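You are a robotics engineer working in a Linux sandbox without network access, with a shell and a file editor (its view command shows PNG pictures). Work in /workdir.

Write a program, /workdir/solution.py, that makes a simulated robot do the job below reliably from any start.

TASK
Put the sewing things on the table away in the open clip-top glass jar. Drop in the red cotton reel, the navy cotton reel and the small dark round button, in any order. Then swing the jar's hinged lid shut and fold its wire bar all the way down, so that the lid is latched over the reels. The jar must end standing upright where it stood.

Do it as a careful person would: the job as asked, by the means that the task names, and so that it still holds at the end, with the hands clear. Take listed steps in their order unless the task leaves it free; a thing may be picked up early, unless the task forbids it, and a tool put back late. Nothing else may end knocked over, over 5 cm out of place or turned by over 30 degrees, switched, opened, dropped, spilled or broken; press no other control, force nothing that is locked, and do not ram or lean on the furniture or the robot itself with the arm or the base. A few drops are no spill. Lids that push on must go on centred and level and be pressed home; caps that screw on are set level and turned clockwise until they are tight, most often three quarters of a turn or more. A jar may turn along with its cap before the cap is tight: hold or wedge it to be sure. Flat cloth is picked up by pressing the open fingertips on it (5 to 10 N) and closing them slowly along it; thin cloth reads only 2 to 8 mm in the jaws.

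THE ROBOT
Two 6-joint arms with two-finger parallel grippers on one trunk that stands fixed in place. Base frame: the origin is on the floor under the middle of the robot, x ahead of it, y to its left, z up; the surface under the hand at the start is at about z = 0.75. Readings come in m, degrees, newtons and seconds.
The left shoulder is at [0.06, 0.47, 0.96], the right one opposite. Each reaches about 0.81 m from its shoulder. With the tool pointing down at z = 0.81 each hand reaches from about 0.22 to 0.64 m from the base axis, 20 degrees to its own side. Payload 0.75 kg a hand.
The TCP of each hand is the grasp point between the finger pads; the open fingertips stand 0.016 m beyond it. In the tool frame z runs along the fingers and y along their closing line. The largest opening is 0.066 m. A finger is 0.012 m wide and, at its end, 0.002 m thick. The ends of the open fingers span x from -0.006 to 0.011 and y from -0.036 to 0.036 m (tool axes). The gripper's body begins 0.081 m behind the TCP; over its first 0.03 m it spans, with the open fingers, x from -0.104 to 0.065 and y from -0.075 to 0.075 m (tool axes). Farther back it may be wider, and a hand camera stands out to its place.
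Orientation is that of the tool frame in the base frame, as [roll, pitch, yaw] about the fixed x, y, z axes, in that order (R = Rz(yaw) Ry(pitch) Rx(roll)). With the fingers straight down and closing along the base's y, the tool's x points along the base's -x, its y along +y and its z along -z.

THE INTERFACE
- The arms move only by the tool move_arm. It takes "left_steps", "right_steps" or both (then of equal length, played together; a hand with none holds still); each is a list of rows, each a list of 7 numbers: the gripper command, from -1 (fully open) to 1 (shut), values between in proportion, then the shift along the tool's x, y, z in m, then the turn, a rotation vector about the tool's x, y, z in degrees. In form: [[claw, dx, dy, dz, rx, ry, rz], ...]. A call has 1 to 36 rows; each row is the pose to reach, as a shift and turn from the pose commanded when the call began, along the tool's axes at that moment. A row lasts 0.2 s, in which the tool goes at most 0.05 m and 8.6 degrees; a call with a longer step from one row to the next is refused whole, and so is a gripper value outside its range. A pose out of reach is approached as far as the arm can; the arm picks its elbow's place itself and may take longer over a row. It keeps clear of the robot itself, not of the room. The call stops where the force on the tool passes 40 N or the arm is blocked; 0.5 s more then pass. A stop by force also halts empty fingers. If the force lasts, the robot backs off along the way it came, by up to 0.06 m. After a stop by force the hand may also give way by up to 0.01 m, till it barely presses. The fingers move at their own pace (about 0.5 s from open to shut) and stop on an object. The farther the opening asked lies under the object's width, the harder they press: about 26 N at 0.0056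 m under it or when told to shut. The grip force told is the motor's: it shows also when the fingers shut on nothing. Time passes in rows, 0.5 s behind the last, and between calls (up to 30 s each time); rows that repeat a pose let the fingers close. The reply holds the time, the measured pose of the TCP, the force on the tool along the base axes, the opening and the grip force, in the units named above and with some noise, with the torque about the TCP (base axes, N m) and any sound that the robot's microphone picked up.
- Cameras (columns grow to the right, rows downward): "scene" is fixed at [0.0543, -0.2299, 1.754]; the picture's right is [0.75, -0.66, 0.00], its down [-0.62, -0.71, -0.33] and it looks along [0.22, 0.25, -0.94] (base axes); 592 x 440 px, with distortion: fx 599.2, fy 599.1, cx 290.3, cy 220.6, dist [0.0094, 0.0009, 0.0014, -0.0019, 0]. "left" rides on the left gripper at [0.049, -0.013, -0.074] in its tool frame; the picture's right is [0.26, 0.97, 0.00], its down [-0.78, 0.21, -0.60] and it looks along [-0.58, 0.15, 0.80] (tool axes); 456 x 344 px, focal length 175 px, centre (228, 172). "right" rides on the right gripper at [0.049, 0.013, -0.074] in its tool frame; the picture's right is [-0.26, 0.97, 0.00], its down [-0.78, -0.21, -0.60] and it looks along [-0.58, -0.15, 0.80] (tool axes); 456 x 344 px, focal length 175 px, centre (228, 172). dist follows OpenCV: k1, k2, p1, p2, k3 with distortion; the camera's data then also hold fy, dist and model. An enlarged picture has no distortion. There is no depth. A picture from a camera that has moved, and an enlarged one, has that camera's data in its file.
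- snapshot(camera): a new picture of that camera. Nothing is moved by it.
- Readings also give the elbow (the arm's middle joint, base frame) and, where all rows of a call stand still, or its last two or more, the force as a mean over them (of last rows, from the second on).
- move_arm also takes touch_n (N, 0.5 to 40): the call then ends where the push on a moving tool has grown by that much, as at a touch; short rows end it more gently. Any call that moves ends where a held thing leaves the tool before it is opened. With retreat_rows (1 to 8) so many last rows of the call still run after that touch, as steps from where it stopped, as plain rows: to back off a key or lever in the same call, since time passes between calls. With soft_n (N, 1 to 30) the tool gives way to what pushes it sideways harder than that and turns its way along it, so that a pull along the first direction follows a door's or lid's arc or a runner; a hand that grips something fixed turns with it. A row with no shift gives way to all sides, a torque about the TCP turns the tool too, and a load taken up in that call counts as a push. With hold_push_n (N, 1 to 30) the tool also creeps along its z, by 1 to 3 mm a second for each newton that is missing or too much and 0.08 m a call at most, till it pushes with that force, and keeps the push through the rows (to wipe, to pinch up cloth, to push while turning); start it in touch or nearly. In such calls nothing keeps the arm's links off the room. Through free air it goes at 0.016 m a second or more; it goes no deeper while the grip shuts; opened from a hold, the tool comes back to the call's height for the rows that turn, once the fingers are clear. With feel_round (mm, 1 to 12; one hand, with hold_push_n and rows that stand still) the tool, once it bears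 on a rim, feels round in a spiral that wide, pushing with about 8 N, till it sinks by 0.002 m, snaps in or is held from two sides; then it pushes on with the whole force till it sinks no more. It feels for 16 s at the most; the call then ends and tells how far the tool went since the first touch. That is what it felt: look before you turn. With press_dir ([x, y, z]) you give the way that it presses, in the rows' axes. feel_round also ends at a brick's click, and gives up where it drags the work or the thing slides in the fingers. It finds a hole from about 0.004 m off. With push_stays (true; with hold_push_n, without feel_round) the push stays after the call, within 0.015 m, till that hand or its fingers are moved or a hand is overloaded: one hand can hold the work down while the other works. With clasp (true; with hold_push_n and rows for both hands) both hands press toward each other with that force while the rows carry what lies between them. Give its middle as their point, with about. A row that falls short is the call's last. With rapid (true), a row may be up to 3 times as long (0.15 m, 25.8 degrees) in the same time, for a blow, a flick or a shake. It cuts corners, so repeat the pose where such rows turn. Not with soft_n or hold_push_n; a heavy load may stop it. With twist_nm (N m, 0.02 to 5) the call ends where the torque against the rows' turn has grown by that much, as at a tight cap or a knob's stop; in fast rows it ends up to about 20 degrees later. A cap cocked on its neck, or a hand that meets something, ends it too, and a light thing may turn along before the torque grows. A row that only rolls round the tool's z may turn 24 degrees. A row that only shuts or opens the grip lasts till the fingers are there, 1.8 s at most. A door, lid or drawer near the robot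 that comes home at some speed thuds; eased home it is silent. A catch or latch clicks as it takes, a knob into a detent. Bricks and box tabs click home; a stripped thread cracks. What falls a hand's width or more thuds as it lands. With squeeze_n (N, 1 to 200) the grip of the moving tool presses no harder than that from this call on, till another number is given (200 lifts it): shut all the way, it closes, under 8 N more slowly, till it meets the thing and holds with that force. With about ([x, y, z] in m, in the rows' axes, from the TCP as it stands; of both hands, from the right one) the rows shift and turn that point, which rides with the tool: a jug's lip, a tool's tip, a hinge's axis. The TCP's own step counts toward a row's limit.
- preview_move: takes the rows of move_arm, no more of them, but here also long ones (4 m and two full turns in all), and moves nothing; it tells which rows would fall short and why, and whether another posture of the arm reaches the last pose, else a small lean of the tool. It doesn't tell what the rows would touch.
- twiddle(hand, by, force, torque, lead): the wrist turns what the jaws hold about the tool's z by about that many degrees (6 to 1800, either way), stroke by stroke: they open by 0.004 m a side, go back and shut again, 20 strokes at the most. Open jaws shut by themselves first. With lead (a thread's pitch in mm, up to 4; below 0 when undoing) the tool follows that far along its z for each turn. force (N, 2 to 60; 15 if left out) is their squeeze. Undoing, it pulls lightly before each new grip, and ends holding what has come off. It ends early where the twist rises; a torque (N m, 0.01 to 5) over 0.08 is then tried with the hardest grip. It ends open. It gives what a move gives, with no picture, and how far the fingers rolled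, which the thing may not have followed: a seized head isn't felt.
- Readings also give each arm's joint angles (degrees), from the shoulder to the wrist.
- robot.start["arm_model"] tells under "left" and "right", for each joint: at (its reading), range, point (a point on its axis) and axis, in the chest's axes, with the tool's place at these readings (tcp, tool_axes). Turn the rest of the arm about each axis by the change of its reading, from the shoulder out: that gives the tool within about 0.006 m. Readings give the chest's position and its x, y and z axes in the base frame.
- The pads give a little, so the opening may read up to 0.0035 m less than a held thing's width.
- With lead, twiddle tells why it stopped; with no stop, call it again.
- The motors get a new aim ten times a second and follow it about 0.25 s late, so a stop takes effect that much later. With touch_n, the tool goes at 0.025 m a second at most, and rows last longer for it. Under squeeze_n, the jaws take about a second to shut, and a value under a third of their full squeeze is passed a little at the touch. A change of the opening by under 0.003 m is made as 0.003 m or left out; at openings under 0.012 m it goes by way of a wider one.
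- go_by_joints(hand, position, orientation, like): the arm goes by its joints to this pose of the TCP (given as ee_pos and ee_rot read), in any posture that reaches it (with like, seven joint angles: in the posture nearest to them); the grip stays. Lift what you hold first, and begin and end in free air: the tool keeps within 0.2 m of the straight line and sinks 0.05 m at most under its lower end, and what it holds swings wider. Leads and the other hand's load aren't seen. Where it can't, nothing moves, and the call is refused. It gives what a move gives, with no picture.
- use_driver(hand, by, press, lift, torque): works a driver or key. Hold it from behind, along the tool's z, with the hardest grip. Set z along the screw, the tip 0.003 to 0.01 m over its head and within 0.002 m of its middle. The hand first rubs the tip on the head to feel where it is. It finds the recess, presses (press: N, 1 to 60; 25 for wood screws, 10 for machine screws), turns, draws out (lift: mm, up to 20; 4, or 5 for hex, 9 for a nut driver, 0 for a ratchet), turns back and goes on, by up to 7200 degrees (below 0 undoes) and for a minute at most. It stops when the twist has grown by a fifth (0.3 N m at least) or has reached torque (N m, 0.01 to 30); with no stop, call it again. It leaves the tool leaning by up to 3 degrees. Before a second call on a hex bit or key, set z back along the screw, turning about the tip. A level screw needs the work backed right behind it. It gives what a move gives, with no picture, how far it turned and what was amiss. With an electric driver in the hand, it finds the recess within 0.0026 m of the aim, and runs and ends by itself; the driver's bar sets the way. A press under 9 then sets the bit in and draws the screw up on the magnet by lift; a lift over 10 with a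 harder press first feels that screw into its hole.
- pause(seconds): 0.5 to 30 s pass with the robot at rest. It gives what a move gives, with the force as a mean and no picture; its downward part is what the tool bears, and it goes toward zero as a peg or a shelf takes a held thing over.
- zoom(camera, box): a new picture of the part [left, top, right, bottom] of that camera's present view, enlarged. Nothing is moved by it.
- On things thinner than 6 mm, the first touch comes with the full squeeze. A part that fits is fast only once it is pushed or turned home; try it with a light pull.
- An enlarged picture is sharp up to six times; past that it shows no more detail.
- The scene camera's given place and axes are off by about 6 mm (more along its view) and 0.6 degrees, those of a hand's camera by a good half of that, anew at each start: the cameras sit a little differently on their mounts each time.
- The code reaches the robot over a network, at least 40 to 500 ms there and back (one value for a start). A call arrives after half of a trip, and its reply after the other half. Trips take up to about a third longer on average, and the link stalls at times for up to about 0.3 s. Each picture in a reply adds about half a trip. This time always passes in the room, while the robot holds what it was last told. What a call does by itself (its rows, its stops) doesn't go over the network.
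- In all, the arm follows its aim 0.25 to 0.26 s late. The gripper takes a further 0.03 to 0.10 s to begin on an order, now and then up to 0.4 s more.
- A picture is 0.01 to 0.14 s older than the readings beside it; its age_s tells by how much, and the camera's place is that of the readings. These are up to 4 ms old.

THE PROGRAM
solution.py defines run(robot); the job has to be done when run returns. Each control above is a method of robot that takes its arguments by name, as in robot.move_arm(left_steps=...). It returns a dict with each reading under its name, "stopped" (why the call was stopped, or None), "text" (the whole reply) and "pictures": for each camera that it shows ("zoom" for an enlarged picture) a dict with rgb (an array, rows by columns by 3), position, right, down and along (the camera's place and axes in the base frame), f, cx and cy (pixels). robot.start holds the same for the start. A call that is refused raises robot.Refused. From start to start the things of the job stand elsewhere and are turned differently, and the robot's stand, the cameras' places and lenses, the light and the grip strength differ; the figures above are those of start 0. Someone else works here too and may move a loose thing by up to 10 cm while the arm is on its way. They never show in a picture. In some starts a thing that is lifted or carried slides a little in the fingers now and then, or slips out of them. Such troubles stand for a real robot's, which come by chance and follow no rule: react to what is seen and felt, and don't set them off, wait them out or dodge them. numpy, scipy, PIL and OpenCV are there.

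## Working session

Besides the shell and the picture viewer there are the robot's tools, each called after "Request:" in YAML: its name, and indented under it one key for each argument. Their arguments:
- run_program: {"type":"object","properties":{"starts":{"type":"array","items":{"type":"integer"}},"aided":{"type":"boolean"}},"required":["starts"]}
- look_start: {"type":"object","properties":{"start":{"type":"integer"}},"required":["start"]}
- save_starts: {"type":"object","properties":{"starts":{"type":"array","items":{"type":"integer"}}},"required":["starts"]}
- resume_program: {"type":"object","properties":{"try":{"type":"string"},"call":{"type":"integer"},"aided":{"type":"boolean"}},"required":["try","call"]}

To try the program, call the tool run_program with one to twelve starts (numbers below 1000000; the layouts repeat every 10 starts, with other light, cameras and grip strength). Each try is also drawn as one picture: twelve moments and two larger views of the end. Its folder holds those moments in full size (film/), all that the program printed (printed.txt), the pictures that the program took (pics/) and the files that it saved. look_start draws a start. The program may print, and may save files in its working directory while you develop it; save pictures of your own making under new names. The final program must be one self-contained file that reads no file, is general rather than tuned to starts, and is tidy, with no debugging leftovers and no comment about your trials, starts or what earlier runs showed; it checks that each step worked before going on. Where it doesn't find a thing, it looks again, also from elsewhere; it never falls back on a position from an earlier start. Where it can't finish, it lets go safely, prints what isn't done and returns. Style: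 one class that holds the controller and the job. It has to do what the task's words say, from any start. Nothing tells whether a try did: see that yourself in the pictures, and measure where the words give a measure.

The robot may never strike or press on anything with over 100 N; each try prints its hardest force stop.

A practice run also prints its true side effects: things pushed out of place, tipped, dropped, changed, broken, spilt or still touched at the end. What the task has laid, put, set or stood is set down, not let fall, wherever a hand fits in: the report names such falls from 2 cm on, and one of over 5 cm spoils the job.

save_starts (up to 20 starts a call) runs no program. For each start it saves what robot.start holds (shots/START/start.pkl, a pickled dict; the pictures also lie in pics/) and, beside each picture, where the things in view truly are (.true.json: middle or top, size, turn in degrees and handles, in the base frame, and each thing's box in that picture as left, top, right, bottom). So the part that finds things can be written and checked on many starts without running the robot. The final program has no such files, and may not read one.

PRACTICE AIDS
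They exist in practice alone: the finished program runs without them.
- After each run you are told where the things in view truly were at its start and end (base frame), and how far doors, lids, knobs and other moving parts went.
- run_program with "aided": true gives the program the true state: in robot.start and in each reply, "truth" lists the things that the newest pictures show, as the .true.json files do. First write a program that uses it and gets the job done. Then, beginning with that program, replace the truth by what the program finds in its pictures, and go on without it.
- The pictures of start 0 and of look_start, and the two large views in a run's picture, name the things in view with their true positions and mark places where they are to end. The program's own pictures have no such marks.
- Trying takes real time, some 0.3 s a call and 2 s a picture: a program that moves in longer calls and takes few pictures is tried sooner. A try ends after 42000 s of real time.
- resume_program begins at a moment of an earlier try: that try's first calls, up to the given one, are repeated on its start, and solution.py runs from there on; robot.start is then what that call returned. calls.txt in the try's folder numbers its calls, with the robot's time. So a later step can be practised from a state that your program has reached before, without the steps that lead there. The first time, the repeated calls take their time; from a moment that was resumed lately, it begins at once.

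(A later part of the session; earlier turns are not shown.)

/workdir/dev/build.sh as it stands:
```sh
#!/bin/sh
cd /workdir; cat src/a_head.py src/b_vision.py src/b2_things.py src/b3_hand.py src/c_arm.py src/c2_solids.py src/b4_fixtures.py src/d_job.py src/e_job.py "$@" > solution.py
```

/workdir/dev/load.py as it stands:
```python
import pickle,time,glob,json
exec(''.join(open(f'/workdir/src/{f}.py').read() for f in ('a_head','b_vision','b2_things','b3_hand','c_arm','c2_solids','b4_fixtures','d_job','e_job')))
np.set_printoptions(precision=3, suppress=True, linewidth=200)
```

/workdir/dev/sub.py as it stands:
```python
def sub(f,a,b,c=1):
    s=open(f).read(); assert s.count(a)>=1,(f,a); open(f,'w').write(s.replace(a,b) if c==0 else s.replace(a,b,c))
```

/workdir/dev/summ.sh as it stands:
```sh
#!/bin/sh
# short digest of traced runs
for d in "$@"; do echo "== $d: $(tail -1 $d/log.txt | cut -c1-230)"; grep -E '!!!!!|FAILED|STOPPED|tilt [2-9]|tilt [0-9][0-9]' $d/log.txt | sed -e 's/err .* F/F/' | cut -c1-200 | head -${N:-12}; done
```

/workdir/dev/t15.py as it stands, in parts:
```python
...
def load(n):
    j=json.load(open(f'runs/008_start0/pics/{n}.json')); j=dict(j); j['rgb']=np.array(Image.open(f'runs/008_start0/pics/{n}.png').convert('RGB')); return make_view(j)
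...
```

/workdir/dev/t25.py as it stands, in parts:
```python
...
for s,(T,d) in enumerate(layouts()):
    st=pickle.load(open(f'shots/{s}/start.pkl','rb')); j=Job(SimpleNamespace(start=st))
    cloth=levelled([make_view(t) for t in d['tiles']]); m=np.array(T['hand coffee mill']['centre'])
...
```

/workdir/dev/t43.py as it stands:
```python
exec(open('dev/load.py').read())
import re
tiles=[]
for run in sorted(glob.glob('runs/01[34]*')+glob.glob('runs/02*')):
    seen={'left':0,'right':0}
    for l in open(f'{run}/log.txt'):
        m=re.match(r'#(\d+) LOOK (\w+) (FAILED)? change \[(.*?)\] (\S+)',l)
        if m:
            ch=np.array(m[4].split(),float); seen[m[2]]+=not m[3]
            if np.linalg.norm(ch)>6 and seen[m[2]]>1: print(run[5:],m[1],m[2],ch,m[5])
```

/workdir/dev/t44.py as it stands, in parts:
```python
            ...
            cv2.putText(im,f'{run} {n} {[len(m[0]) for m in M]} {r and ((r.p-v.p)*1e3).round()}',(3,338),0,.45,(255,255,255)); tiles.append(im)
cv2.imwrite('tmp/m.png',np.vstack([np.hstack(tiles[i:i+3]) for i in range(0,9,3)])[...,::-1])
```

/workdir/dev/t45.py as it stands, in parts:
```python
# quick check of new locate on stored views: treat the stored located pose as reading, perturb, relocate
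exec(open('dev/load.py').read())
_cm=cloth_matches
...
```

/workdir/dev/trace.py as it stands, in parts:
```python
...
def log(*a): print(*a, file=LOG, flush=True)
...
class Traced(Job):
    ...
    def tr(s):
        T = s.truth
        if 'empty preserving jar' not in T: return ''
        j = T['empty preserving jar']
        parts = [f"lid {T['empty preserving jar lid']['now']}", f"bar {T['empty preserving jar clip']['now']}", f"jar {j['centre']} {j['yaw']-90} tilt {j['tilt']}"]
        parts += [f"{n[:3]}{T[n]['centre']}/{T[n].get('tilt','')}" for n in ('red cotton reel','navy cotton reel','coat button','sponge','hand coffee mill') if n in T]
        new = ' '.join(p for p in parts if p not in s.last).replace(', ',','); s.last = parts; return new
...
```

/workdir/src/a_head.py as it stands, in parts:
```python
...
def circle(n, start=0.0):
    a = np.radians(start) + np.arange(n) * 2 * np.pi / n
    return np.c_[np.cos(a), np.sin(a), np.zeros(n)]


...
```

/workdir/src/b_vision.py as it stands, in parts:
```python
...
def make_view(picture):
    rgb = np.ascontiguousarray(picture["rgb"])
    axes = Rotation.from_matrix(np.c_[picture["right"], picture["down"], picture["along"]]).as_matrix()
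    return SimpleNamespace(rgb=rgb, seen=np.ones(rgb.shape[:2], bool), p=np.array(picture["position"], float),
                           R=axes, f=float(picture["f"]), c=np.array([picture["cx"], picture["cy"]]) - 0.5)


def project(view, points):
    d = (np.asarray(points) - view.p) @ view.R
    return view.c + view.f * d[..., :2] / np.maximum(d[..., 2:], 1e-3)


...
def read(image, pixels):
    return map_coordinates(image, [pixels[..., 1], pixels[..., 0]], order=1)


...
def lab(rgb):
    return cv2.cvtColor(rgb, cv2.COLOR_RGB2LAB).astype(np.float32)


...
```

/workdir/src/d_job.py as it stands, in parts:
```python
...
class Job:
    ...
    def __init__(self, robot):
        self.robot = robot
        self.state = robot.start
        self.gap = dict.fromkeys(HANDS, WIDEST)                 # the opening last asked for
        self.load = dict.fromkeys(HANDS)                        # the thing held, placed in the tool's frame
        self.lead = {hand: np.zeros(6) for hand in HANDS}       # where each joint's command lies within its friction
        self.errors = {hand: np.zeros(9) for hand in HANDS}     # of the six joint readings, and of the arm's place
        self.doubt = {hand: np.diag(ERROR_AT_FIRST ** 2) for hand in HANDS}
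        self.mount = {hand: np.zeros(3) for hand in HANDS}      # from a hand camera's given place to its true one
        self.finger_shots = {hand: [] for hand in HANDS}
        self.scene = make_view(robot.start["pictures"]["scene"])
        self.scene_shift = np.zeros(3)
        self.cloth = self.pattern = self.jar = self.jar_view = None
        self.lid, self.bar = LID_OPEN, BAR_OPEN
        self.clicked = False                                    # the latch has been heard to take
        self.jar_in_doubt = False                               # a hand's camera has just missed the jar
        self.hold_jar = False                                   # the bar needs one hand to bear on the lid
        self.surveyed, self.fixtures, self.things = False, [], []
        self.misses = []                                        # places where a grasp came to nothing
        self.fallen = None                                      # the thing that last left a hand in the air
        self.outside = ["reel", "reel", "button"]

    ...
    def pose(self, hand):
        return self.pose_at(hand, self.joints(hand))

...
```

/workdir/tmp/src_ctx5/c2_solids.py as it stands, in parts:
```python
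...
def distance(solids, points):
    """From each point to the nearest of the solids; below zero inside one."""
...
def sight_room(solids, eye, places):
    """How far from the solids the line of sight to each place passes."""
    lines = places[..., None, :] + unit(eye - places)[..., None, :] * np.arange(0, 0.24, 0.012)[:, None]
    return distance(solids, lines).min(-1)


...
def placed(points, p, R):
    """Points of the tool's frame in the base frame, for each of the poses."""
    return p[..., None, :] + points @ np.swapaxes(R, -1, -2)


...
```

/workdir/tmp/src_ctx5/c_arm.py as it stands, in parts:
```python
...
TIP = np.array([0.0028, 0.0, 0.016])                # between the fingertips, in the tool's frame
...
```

```bash
cd /workdir
cat > dev/e8.py <<'E'

class Experiment(Traced):
    def fold_bar(s):
        s.hold_jar = True
        return super().fold_bar()
    def bear_on_lid(s, plan):
        super().bear_on_lid(plan); log('HOLD', s.rep['text'][:900].replace('\n', ' | '), 'tip', placed(TIP[None], *s.pose(plan.hand)), s.tr())
E
dev/build.sh dev/trace.py dev/e8.py
```

```text
(no output)
```

Request:
run_program:
  starts: [52,53,55,56]
  aided: true

```text
start 52: the program ran to its end; ended at 424 s after 240 calls; force stops 0; side effects: none; picture: runs/021_start52/film.png
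truly, at the start (base frame, m): red cotton reel middle [0.375, 0.072, 0.767], turned 37.0 degrees; empty preserving jar middle [0.41, -0.04, 0.82], turned 126.0 degrees; navy cotton reel middle [0.233, -0.171, 0.767], turned 139.0 degrees; coat button middle [0.41, -0.166, 0.752], turned 159.0 degrees; empty preserving jar lid middle [0.346, -0.087, 0.932], turned to 115.0 degrees (shut 0.0, open 115.0); empty preserving jar clip middle [0.467, 0.002, 0.888], turned to 110.0 degrees (shut 0.0, open 110.0); coffee mill crank middle [0.6, 0.107, 0.944], turned to -0.0 degrees (shut 0.0, open 360.0); sponge middle [0.43, 0.25, 0.766]; hand coffee mill middle [0.6, 0.05, 0.833], turned 0.0 degrees; coffee mill drawer middle [0.6, 0.025, 0.792], turned 0.0 degrees
truly, at the end (base frame, m): red cotton reel middle [0.414, -0.014, 0.769], turned -96.0 degrees; empty preserving jar middle [0.41, -0.037, 0.82], turned 124.0 degrees; empty preserving jar lid middle [0.41, -0.037, 0.899], turned to -0.0 degrees (shut 0.0, open 115.0); empty preserving jar clip middle [0.455, -0.007, 0.858], turned to 0.0 degrees (shut 0.0, open 110.0); sponge middle [0.43, 0.25, 0.766]
truly, parts that move: empty preserving jar lid turns from 0 (shut) to 115 (open) degrees: 115 at the start, -0 to 115 on the way, -0 at the end; empty preserving jar clip turns from 0 (shut) to 110 (open) degrees: 110 at the start, 0 to 110 on the way, 0 at the end; coffee mill crank turns from 0 (shut) to 360 (open) degrees: -0 at the start, -0 to -0 on the way, -0 at the end; nutcracker lever turns from 0 (shut) to 85 (open) degrees: 85 at the start, 85 to 85 on the way, 85 at the end

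start 53: the program ran to its end; ended at 363 s after 241 calls; force stops 0; side effects: none; picture: runs/021_start53/film.png
truly, at the start (base frame, m): red cotton reel middle [0.488, 0.147, 0.767], turned -35.0 degrees; empty preserving jar middle [0.41, -0.008, 0.82], turned 76.0 degrees; navy cotton reel middle [0.586, -0.204, 0.767], turned -148.0 degrees; coat button middle [0.272, -0.028, 0.752], turned 87.0 degrees; empty preserving jar lid middle [0.334, 0.011, 0.932], turned to 115.0 degrees (shut 0.0, open 115.0); empty preserving jar clip middle [0.479, -0.025, 0.888], turned to 110.0 degrees (shut 0.0, open 110.0)
truly, at the end (base frame, m): red cotton reel middle [0.396, 0.005, 0.769], turned 37.0 degrees; empty preserving jar middle [0.411, -0.011, 0.82], turned 78.0 degrees; empty preserving jar lid middle [0.411, -0.011, 0.899], turned to -0.0 degrees (shut 0.0, open 115.0); empty preserving jar clip middle [0.464, -0.023, 0.858], turned to 0.1 degrees (shut 0.0, open 110.0); sponge middle [0.53, 0.3, 0.766]
truly, parts that move: empty preserving jar lid turns from 0 (shut) to 115 (open) degrees: 115 at the start, -0 to 115 on the way, -0 at the end; empty preserving jar clip turns from 0 (shut) to 110 (open) degrees: 110 at the start, 0.1 to 110 on the way, 0.1 at the end; coffee mill crank turns from 0 (shut) to 360 (open) degrees: -0 at the start, -0 to -0 on the way, -0 at the end; nutcracker lever turns from 0 (shut) to 85 (open) degrees: 85 at the start, 85 to 85 on the way, 85 at the end

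start 55: the program ran to its end; ended at 349 s after 228 calls; force stops 0; side effects: none; picture: runs/021_start55/film.png
truly, at the start (base frame, m): red cotton reel middle [0.295, 0.155, 0.767], turned -57.0 degrees; empty preserving jar middle [0.416, 0.146, 0.82], turned 7.0 degrees; navy cotton reel middle [0.295, -0.146, 0.767], turned -115.0 degrees; coat button middle [0.279, 0.046, 0.752], turned -102.0 degrees; empty preserving jar lid middle [0.406, 0.224, 0.932], turned to 115.0 degrees (shut 0.0, open 115.0); empty preserving jar clip middle [0.425, 0.076, 0.888], turned to 110.0 degrees (shut 0.0, open 110.0); coffee mill crank middle [0.6, 0.157, 0.944], turned to -0.0 degrees (shut 0.0, open 360.0); sponge middle [0.43, 0.3, 0.766]; hand coffee mill middle [0.6, 0.1, 0.833], turned 0.0 degrees; walnut middle [0.578, 0.312, 0.769], turned -120.0 degrees; walnut middle [0.6, 0.275, 0.769], turned 0.0 degrees; walnut dish middle [0.6, 0.3, 0.768], turned -90.0 degrees; coffee mill drawer middle [0.6, 0.075, 0.792], turned 0.0 degrees; walnut middle [0.622, 0.313, 0.769], turned 120.0 degrees
truly, at the end (base frame, m): red cotton reel middle [0.411, 0.118, 0.769], turned 72.0 degrees; empty preserving jar middle [0.417, 0.144, 0.82], turned 8.0 degrees; navy cotton reel middle [0.419, 0.165, 0.772], turned -78.0 degrees; empty preserving jar lid middle [0.417, 0.144, 0.899], turned to -0.0 degrees (shut 0.0, open 115.0); empty preserving jar clip middle [0.425, 0.091, 0.858], turned to 0.1 degrees (shut 0.0, open 110.0); sponge middle [0.43, 0.3, 0.766]; coffee mill crank middle [0.6, 0.157, 0.944], turned to -0.0 degrees (shut 0.0, open 360.0); walnut middle [0.578, 0.312, 0.769], turned -120.0 degrees
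truly, parts that move: empty preserving jar lid turns from 0 (shut) to 115 (open) degrees: 115 at the start, -0 to 115 on the way, -0 at the end; empty preserving jar clip turns from 0 (shut) to 110 (open) degrees: 110 at the start, 0.1 to 110 on the way, 0.1 at the end; coffee mill crank turns from 0 (shut) to 360 (open) degrees: -0 at the start, -0 to -0 on the way, -0 at the end; nutcracker lever turns from 0 (shut) to 85 (open) degrees: 85 at the start, 85 to 85 on the way, 85 at the end

start 56: the program ran to its end; ended at 347 s after 236 calls; force stops 0; side effects: none; picture: runs/021_start56/film.png
truly, at the start (base frame, m): red cotton reel middle [0.308, 0.298, 0.767], turned 30.0 degrees; empty preserving jar middle [0.315, 0.174, 0.82], turned 144.0 degrees; navy cotton reel middle [0.314, -0.084, 0.767], turned -171.0 degrees; coat button middle [0.308, 0.051, 0.752], turned 39.0 degrees; empty preserving jar lid middle [0.269, 0.11, 0.932], turned to 115.0 degrees (shut 0.0, open 115.0); empty preserving jar clip middle [0.356, 0.232, 0.888], turned to 110.0 degrees (shut 0.0, open 110.0); coffee mill crank middle [0.6, 0.207, 0.944], turned to -0.0 degrees (shut 0.0, open 360.0); sponge middle [0.43, 0.35, 0.766]
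truly, at the end (base frame, m): red cotton reel middle [0.318, 0.178, 0.772], turned -54.0 degrees; empty preserving jar middle [0.316, 0.177, 0.82], turned 144.0 degrees; navy cotton reel middle [0.325, 0.175, 0.806], turned 66.0 degrees; coat button middle [0.322, 0.175, 0.825], turned 100.0 degrees; empty preserving jar lid middle [0.315, 0.177, 0.899], turned to -0.0 degrees (shut 0.0, open 115.0); empty preserving jar clip middle [0.347, 0.221, 0.858], turned to 0.0 degrees (shut 0.0, open 110.0); sponge middle [0.43, 0.35, 0.766]; coffee mill crank middle [0.6, 0.207, 0.944], turned to -0.0 degrees (shut 0.0, open 360.0); walnut middle [0.578, 0.362, 0.769], turned -120.0 degrees
truly, parts that move: empty preserving jar lid turns from 0 (shut) to 115 (open) degrees: 115 at the start, -0 to 115 on the way, -0 at the end; empty preserving jar clip turns from 0 (shut) to 110 (open) degrees: 110 at the start, 0 to 110 on the way, 0 at the end; coffee mill crank turns from 0 (shut) to 360 (open) degrees: -0 at the start, -0 to -0 on the way, -0 at the end; nutcracker lever turns from 0 (shut) to 85 (open) degrees: 85 at the start, 85 to 85 on the way, 85 at the end
```

```bash
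cd /workdir && dev/summ.sh runs/021* | cut -c1-220; python dev/t43.py | grep 021; grep -E "HOLD|PUSH" runs/021*/log.txt | cut -c10-700; sed -n '/bear_on_lid/,$p' runs/021_start52/log.txt | cut -c1-170 | head -70
```

```text
== runs/021_start52: END 240 calls lid -0.0 bar 0.0 jar [0.41,-0.037,0.82] 34.0 tilt 0 red[0.414,-0.014,0.769]/90 nav[0.4,-0.057,0.769]/90 coa[0.418,-0.034,0.757]/180 spo[0.43,0.25,0.766]/ han[0.6,0.05,0.833]/0
== runs/021_start53: END 241 calls lid -0.0 bar 0.1 jar [0.411,-0.011,0.82] -12.0 tilt 0 red[0.396,0.005,0.769]/90 nav[0.425,-0.019,0.769]/90 coa[0.423,0.008,0.766]/64 spo[0.53,0.3,0.766]/ han[0.7,0.1,0.833]/0
HOLD time_s: 323.6 | left_ee_pos: [0.3984, -0.0084, 0.9228] | left_ee_rot: [-153.0, -4.6, -136.8] | left_ft_force: [5.9, -9.4, 17.2] | left_mean force: [4.86, -8.2, 15.27] | left_still pressing with: 
== runs/021_start55: END 228 calls lid -0.0 bar 0.1 jar [0.417,0.144,0.82] -82.0 tilt 0 red[0.411,0.118,0.769]/90 nav[0.419,0.165,0.772]/99 coa[0.415,0.153,0.757]/0 spo[0.43,0.3,0.766]/ han[0.6,0.1,0.833]/0
#20 LOOK left FAILED change [0. 0. 0.] 0.0 errors [ -1.7  -0.4  -0.    3.5  -0.7  -4.  -12.9  -0.8  -1.9] matches [4, 32, 10] 
HOLD time_s: 304.1 | left_ee_pos: [0.4236, 0.1553, 0.9278] | left_ee_rot: [-160.2, 1.1, 142.1] | left_ft_force: [-5.5, 5.2, 13.4] | left_mean force: [-4.45, 5.1, 15.09] | left_still pressing with: 12 
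== runs/021_start56: END 236 calls lid -0.0 bar 0.0 jar [0.316,0.177,0.82] 54.0 tilt 0 red[0.318,0.178,0.772]/0 nav[0.325,0.175,0.806]/0 coa[0.322,0.175,0.825]/0 spo[0.43,0.35,0.766]/ han[0.6,0.15,0.833]/0
021_start56 199 right [ 7.1 -3.3  6. ] 0.2
start52/log.txt:PUSH right 3.2 [lean 24 to 60 yaw -88]
start52/log.txt:PUSH right 1.4 [lean 16 to 60 yaw -104]
start52/log.txt:HOLD time_s: 370.6 | left_ee_pos: [0.2989, 0.4429, 1.1038] | left_ee_rot: [-178.7, 1.6, 136.5] | left_ft_force: [1.2, 0.2, 0.0] | left_mean force: [0.91, 0.08, 0.11] | left_torque: [-0.01, 0.03, 0.02] | left_finger_gap: 0.0348 | left_gripper_force: 0.0 | left_joint angles: [4.8, -22.2, 0.0, 103.9, 2.1, 97.9, -38.5] | left_elbow: [0.0019, 0.475, 1.2601] | right_ee_pos: [0.4028, -0.0504, 0.9206] | right_ee_rot: [175.4, -15.6, 107.2] | right_ft_force: [3.6, 3.0, 16.7] | right_mean force: [4.95, 3.94, 15.62] | right_still pressing with: 12 | right_torque: [-0.12, 0.2, 0.05] | right_finger_gap: 0.0 | right_gripper_force: 21.8 | right_joint angles: [46.6, 31.8, 0.0, 71.9, 
start52/log.txt:PUSH left 2.7 [lean 40 to -120 yaw 7]
start53/log.txt:PUSH left 3.3 [lean 24 to -60 yaw 88]
start53/log.txt:PUSH left 1.5 [lean 24 to -45 yaw 59]
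start53/log.txt:HOLD time_s: 323.6 | left_ee_pos: [0.3984, -0.0084, 0.9228] | left_ee_rot: [-153.0, -4.6, -136.8] | left_ft_force: [5.9, -9.4, 17.2] | left_mean force: [4.86, -8.2, 15.27] | left_still pressing with: 12 | left_torque: [0.34, 0.34, 0.02] | left_finger_gap: 0.0 | left_gripper_force: 18.8 | left_joint angles: [54.5, 31.3, 0.0, 75.3, 0.8, 46.2, 98.3] | left_elbow: [0.1801, 0.3022, 1.1849] | right_ee_pos: [0.2932, -0.4535, 1.107] | right_ee_rot: [177.1, 2.1, -133.6] | right_ft_force: [1.6, 0.2, -0.6] | right_mean force: [1.01, -0.13, 0.1] | right_torque: [-0.02, 0.03, 0.02] | right_finger_gap: 0.0345 | right_gripper_force: 0.1 | right_joint angles: [1.0, -22.7, 0.0, 103.8
start53/log.txt:PUSH right 3.2 [lean 48 to 105 yaw 5]
start55/log.txt:PUSH left 3.3 [lean 24 to -45 yaw 87]
start55/log.txt:PUSH left 1.6 [lean 16 to -45 yaw 45]
start55/log.txt:HOLD time_s: 304.1 | left_ee_pos: [0.4236, 0.1553, 0.9278] | left_ee_rot: [-160.2, 1.1, 142.1] | left_ft_force: [-5.5, 5.2, 13.4] | left_mean force: [-4.45, 5.1, 15.09] | left_still pressing with: 12 | left_torque: [-0.07, -0.19, 0.09] | left_finger_gap: 0.0 | left_gripper_force: 24.8 | left_joint angles: [32.8, 27.3, 0.0, 78.9, 20.5, 75.5, -10.9] | left_elbow: [0.22, 0.367, 1.1989] | right_ee_pos: [0.3107, -0.4506, 1.1048] | right_ee_rot: [-176.7, 1.0, -134.8] | right_ft_force: [-0.2, 0.3, -0.9] | right_mean force: [0.05, 0.11, -0.18] | right_torque: [0.0, 0.03, 0.03] | right_finger_gap: 0.066 | right_gripper_force: 0.0 | right_joint angles: [6.0, -21.7, 0.0, 103.4,
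start55/log.txt:PUSH right 2.0 [lean 40 to 165 yaw 4]
start56/log.txt:PUSH left 2.6 [lean 16 to 45 yaw -89]
start56/log.txt:PUSH right 2.8 [lean 40 to 15 yaw -75]
start56/log.txt:HOLD time_s: 306.9 | left_ee_pos: [0.3063, 0.4299, 1.0962] | left_ee_rot: [-178.2, 3.7, 134.5] | left_ft_force: [-2.6, 0.1, 0.6] | left_mean force: [-2.33, 0.33, 0.02] | left_torque: [-0.01, -0.02, -0.04] | left_finger_gap: 0.0 | left_gripper_force: 21.3 | left_joint angles: [6.3, -21.6, 0.0, 105.0, 3.7, 94.9, -39.0] | left_elbow: [0.006, 0.4761, 1.2611] | right_ee_pos: [0.311, 0.1621, 0.9215] | right_ee_rot: [136.0, 0.6, 159.4] | right_ft_force: [2.0, 3.9, 15.5] | right_mean force: [1.66, 3.13, 11.68] | right_still pressing with: 12 | right_torque: [-0.36, 0.18, 0.03] | right_finger_gap: 0.0 | right_gripper_force: 20.6 | right_joint angles: [68.2, 43.6, 0.0, 60.1, 0
start56/log.txt:PUSH left 1.3 [lean 32 to -180 yaw 0]
===== bear_on_lid #197
PUSH right 1.4 [lean 16 to 60 yaw -104]
TRAVEL right [ 0.4057 -0.0431  0.9706] [lean 16 to 95 yaw -69]
#200 t360 mv r40 [ 0.4057 -0.0431  0.9706] err [-1.3  0.7 -0.9] 0.3 F 20 gap 0.0  
#201 LOOK right  change [1.  0.5 0.1] 0.1 errors [ 0.1 -0.1 -0.4  0.9  0.8 -3.6  8.5  5.7 -1.4] matches [178, 252, 210] 
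   shows_jar True
#202 t363 mv r1 [ 0.4055 -0.0425  0.9527] err [-1.5  0.8 -0.1] 0.2 F 8 gap 0.0  
#203 t364 mv r1 [ 0.4057 -0.0431  0.9356] err [ 0.2 -0.3  0.3] 0.4 F 6 gap 0.0  
#204 LOOK right  change [-0.3  0.1  0.3] 0.0 errors [ 0.1 -0.1 -0.4  0.9  0.8 -3.7  8.4  5.9 -1.3] matches [161, 221, 185] 
#205 t367 mv r1 [ 0.4057 -0.0431  0.9299] err [-0.1  0.2 -0.4] 0.3 F 5 gap 0.0  
#206 t368 mv r1 [ 0.4057 -0.0431  0.9236] err [ 1.1 -0.2  0.1] 0.1 F 7 gap 0.0  
HOLD time_s: 370.6 | left_ee_pos: [0.2989, 0.4429, 1.1038] | left_ee_rot: [-178.7, 1.6, 136.5] | left_ft_force: [1.2, 0.2, 0.0] | left_mean force: [0.91, 0.08, 0.11] | le
PUSH left 2.7 [lean 40 to -120 yaw 7]
#208 grip left 0.0 -> 0.0 21.9 jar [0.41,-0.039,0.82] 35.0 tilt 0 nav[0.4,-0.059,0.77]/90 coa[0.417,-0.035,0.758]/180 
TRAVEL left [0.5007 0.0429 0.9631] [lean 40 to -85 yaw 43]
#210 t379 mv l29 [0.5007 0.0429 0.9631] err [ 1.1  1.  -3.9] 0.7 F 21 gap 0.0 bar 109.8 jar [0.41,-0.038,0.82] 34.0 tilt 0 red[0.413,-0.015,0.769]/90 nav[0.4,-0.058,0.769
#211 LOOK left  change [0.4 2.2 0.5] 0.5 errors [-0.3 -0.   0.1  2.9 -0.2  1.1 -5.5  3.   1.2] matches [283, 395, 325] 
   shows_jar True
#212 t382 mv l1 [0.5007 0.0429 0.9631] err [-0.9 -0.9  0.5] 0.4 F 23 gap 0.0 red[0.414,-0.015,0.769]/90 
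#213 t384 mv l1 [0.494  0.0381 0.9484] err [ 0.7 -1.   2.5] 0.3 F 11 gap 0.0  
#214 t385 mv l1 [0.4883 0.0341 0.9333] err [ 0.3  0.6 -0.9] 0.5 F 10 gap 0.0  
#215 t386 mv l1 [0.4825 0.0301 0.9182] err [-1.1 -0.1  1.3] 0.5 F 6 gap 0.0  
#216 LOOK left  change [ 0.1  0.1 -0.1] 0.1 errors [-0.3 -0.   0.1  3.  -0.3  0.9 -5.6  2.9  1.4] matches [238, 335, 302] coa[0.417,-0.034,0.758]/180
#217 t389 mv l1 [0.4815 0.0299 0.9139] err [-0.6 -0.4 -0.6] 0.2 F 7 gap 0.0 coa[0.418,-0.034,0.758]/180 
#218 t390 mv l1 [0.4815 0.0296 0.9086] err [-0.8 -0.3  0. ] 0.3 F 7 gap 0.0 bar 109.3 
#219 t391 mv l1 [0.4814 0.0294 0.9032] err [0.5 1.  0.2] 0.1 F 5 gap 0.0 bar 99.4 coa[0.418,-0.034,0.757]/180 
#220 t392 mv l1 [0.4827 0.0303 0.8982] err [-1.   0.8 -3.8] 0.7 F 13 gap 0.0 bar 83.0 
#221 t393 mv l1 [0.4833 0.0307 0.8929] err [ 1.5 -1.5  2.3] 0.7 F 7 gap 0.0 bar 82.5 nav[0.4,-0.057,0.769]/90 
#222 t394 mv l1 [0.4832 0.0306 0.8877] err [1.2 0.  2. ] 0.5 F 6 gap 0.0 bar 77.6 
#223 t395 mv l1 [0.4825 0.0301 0.8825] err [ 0.6  1.8 -0.7] 0.3 F 7 gap 0.0 bar 64.5 red[0.414,-0.014,0.769]/90 
#224 t396 mv l1 [0.481  0.0291 0.8775] err [-0.1 -0.1 -1.1] 0.4 F 6 gap 0.0 bar 54.1 
#225 t397 mv l1 [0.4789 0.0276 0.8729] err [-0.2 -0.2  0.7] 0.4 F 7 gap 0.0 bar 0.2 HEARD:click
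===== review #225
TRAVEL left [0.3  0.45 1.1 ] [lean 0 to 0 yaw -45]
#226 t399 mv l2 [0.476  0.0596 0.9117] err [ 0.9 -1.1 -2.4] 0.6 F 19 gap 0.0  
#228 t406 mv l26 [0.3  0.45 1.1 ] err [-0.8  0.1  1.8] 0.5 F 13 gap 0.0 bar 0.0 jar [0.41,-0.037,0.82] 34.0 tilt 0 
#229 t407 mv r1 [ 0.4078 -0.0415  0.9377] err [ 0.9 -1.7 -8.5] 0.9 F 8 gap 0.0  
#230 t408 mv r1 [ 0.4078 -0.0415  0.9527] err [-1.5  0.3 -7.2] 1.1 F 8 gap 0.0  
#231 t410 mv r1 [ 0.4078 -0.0415  0.9677] err [0.5 1.1 0.6] 0.3 F 7 gap 0.0  
#232 t411 mv r1 [ 0.4078 -0.0415  0.9827] err [-0.1 -1.2 -0.2] 0.3 F 8 gap 0.0  
TRAVEL right [ 0.3  -0.45  1.1 ] [lean 0 to 0 yaw 45]
#235 t421 mv r40 [ 0.3  -0.45  1.1 ] err [-0.6 -0.9  1.7] 0.3 F 13 gap 0.0  
   fit_jar [ 0.4138 -0.0283  0.     35.457 ] d [1.2 2.1 0.  0.3] support 0.51
   fit_jar [ 0.414  -0.0329  0.     34.8421] d [ 1.5 -2.5  0.  -0.3] support 0.29
   JAR (array([ 0.4138, -0.0283,  0.    , 35.457 ]), 0.0, np.float64(0.0))
SEEN [] 8 [] 
END 240 calls lid -0.0 bar 0.0 jar [0.41,-0.037,0.82] 34.0 tilt 0 red[0.414,-0.014,0.769]/90 nav[0.4,-0.057,0.769]/90 coa[0.418,-0.034,0.757]/180 spo[0.43,0.25,0.766]/ ha
```

View /workdir/runs/021_start52/film.png

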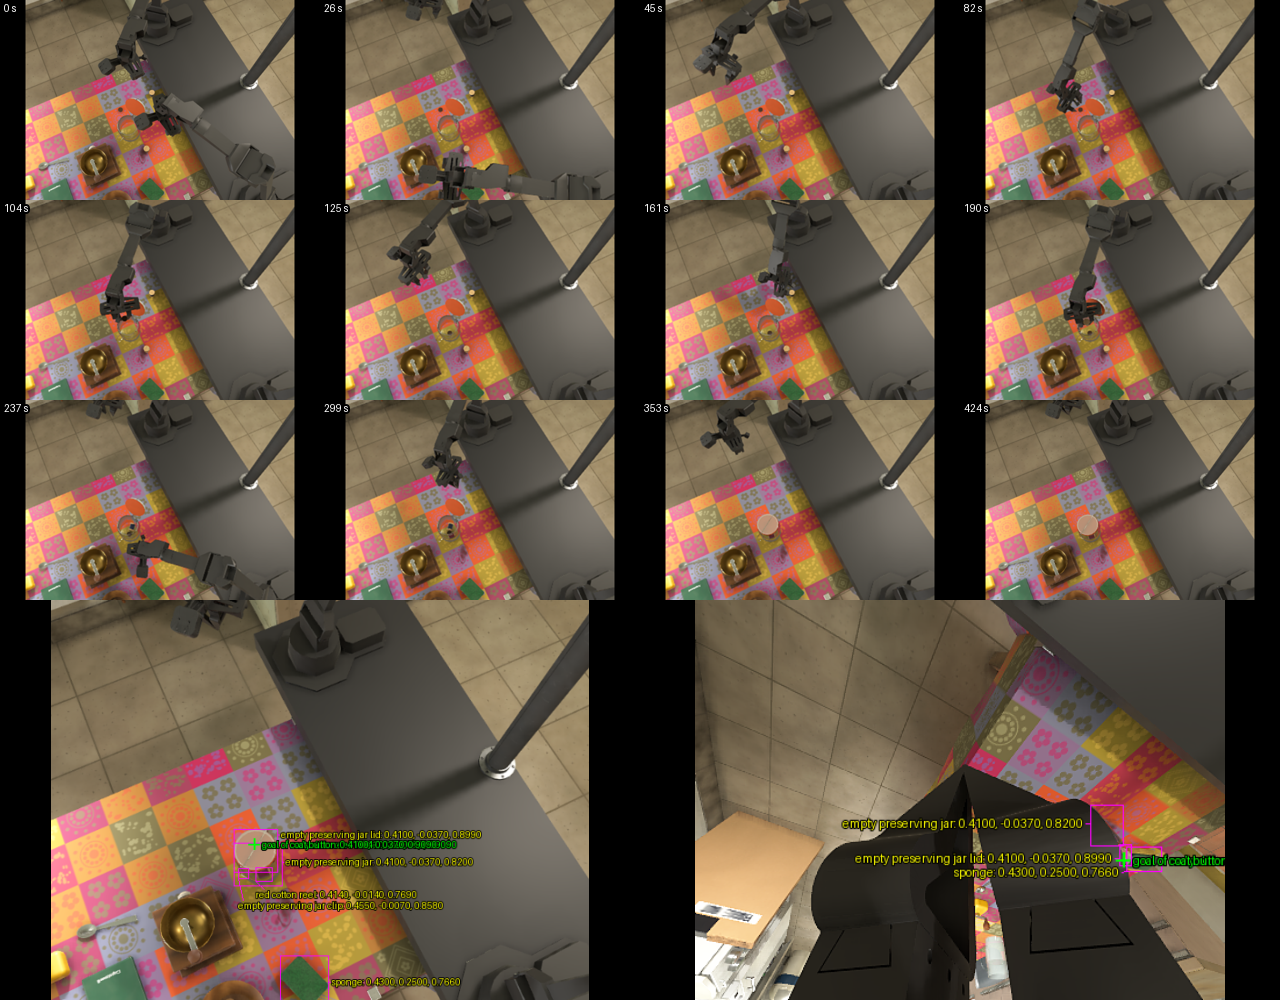

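```bash
cd /workdir && cat > dev/t46.py <<'E'
exec(open('dev/load.py').read())
tiles=[]
for s in range(10):
    st=pickle.load(open(f'shots/{s}/start.pkl','rb')); v=make_view(st['pictures']['scene']); im=v.rgb.copy()
    for x in (-.1,0,.1):
        for y in (-.1,0,.1): cv2.circle(im,tuple(np.round(project(v,[x,y,.835])).astype(int).tolist()),3,(0,255,0) if x or y else (255,0,0),-1)
    cv2.putText(im,f'{s} {v.p.round(2)}',(3,20),0,.6,(255,255,255),2); tiles.append(cv2.resize(im,(370,275),interpolation=cv2.INTER_AREA))
tiles+=[tiles[0]*0]*2
cv2.imwrite('tmp/m.png',np.vstack([np.hstack(tiles[i:i+4]) for i in range(0,12,4)])[...,::-1])
E
python dev/t46.py
```

```text
(no output)
```

View /workdir/tmp/m.png

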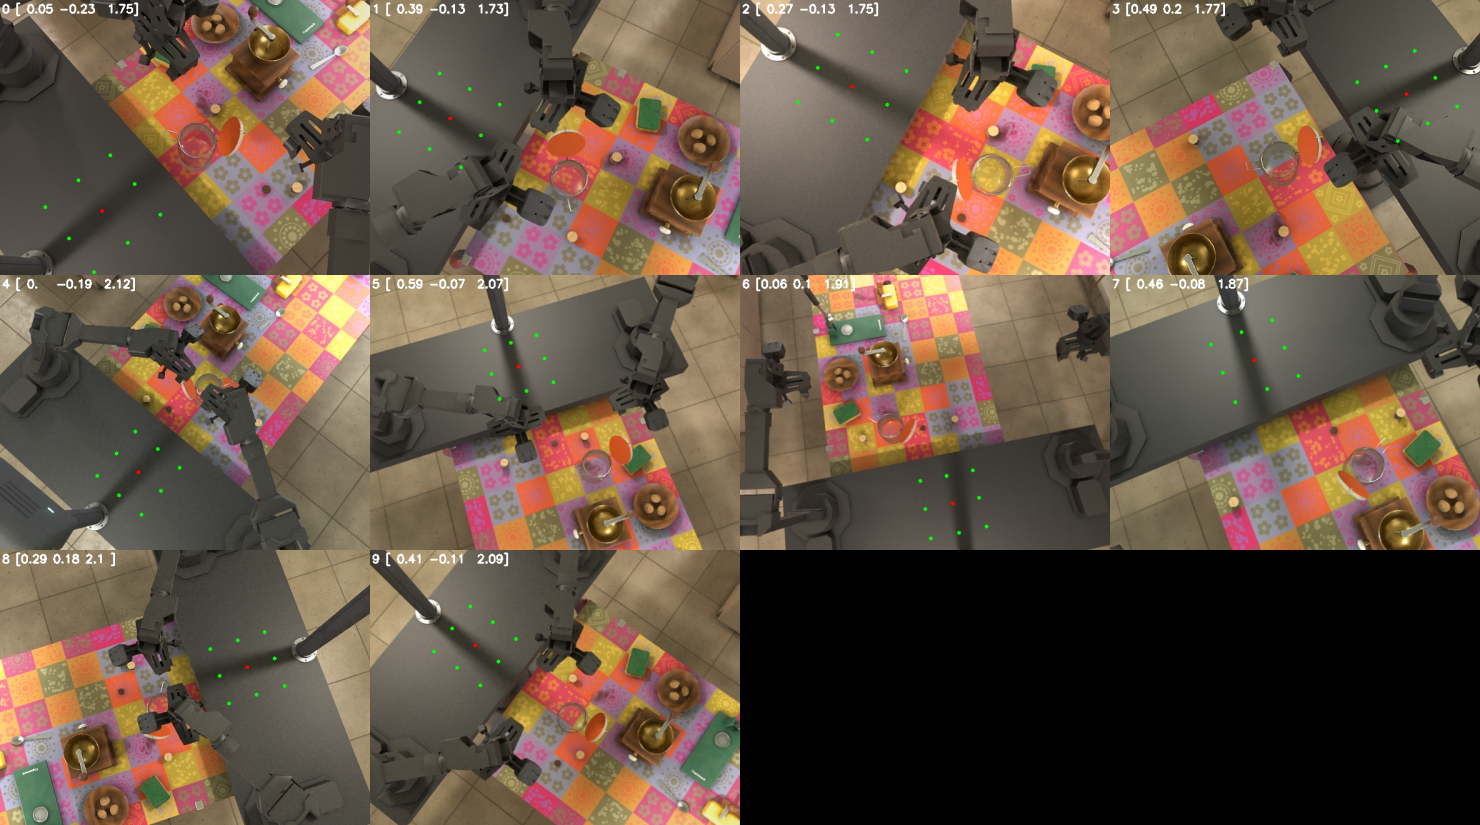

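```bash
cd /workdir && python - <<'E'
exec(open('dev/sub.py').read())
D='src/d_job.py'
sub(D,'''        cost = (np.maximum(far - 0.56, 0) + np.maximum(0.11 - distance(solids, places), 0)) / 0.01 \\
            + np.linalg.norm(places - self.pose(hand)[0], axis=1) / 0.1 + 2 * (sight_room(solids, self.cloth.p, places) < 0.03)
''','''        cost = ((np.maximum(far - 0.56, 0) + np.maximum(0.11 - distance(solids, places), 0)) / 0.01
                + np.linalg.norm(places - self.pose(hand)[0], axis=1) / 0.1 + 2 * (sight_room(solids, self.cloth.p, places) < 0.03))
        cost[read(self.pattern, project(self.cloth, places)) < 0.95] = np.inf
''')
E
cat > dev/t47.py <<'E'
exec(open('dev/load.py').read())
tiles=[]
for run in sorted(glob.glob('runs/01[34]*')):
    c=pickle.load(open(f'{run}/views.pkl','rb'))['cloth']
    colourful = np.linalg.norm(lab(c.rgb)[..., 1:] - 128, axis=2) > 22
    pat=np.minimum(1.5 * cv2.blur(colourful.astype(np.float32), (41, 41)), 1)
    im=c.rgb.copy(); im[pat<.95]//=3; tiles.append(cv2.resize(im,(370,274),interpolation=cv2.INTER_AREA))
tiles+=[tiles[0]*0]*2
cv2.imwrite('tmp/m.png',np.vstack([np.hstack(tiles[i:i+4]) for i in range(0,12,4)])[...,::-1])
E
python dev/t47.py; dev/build.sh dev/trace.py
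```

```text
(no output)
```

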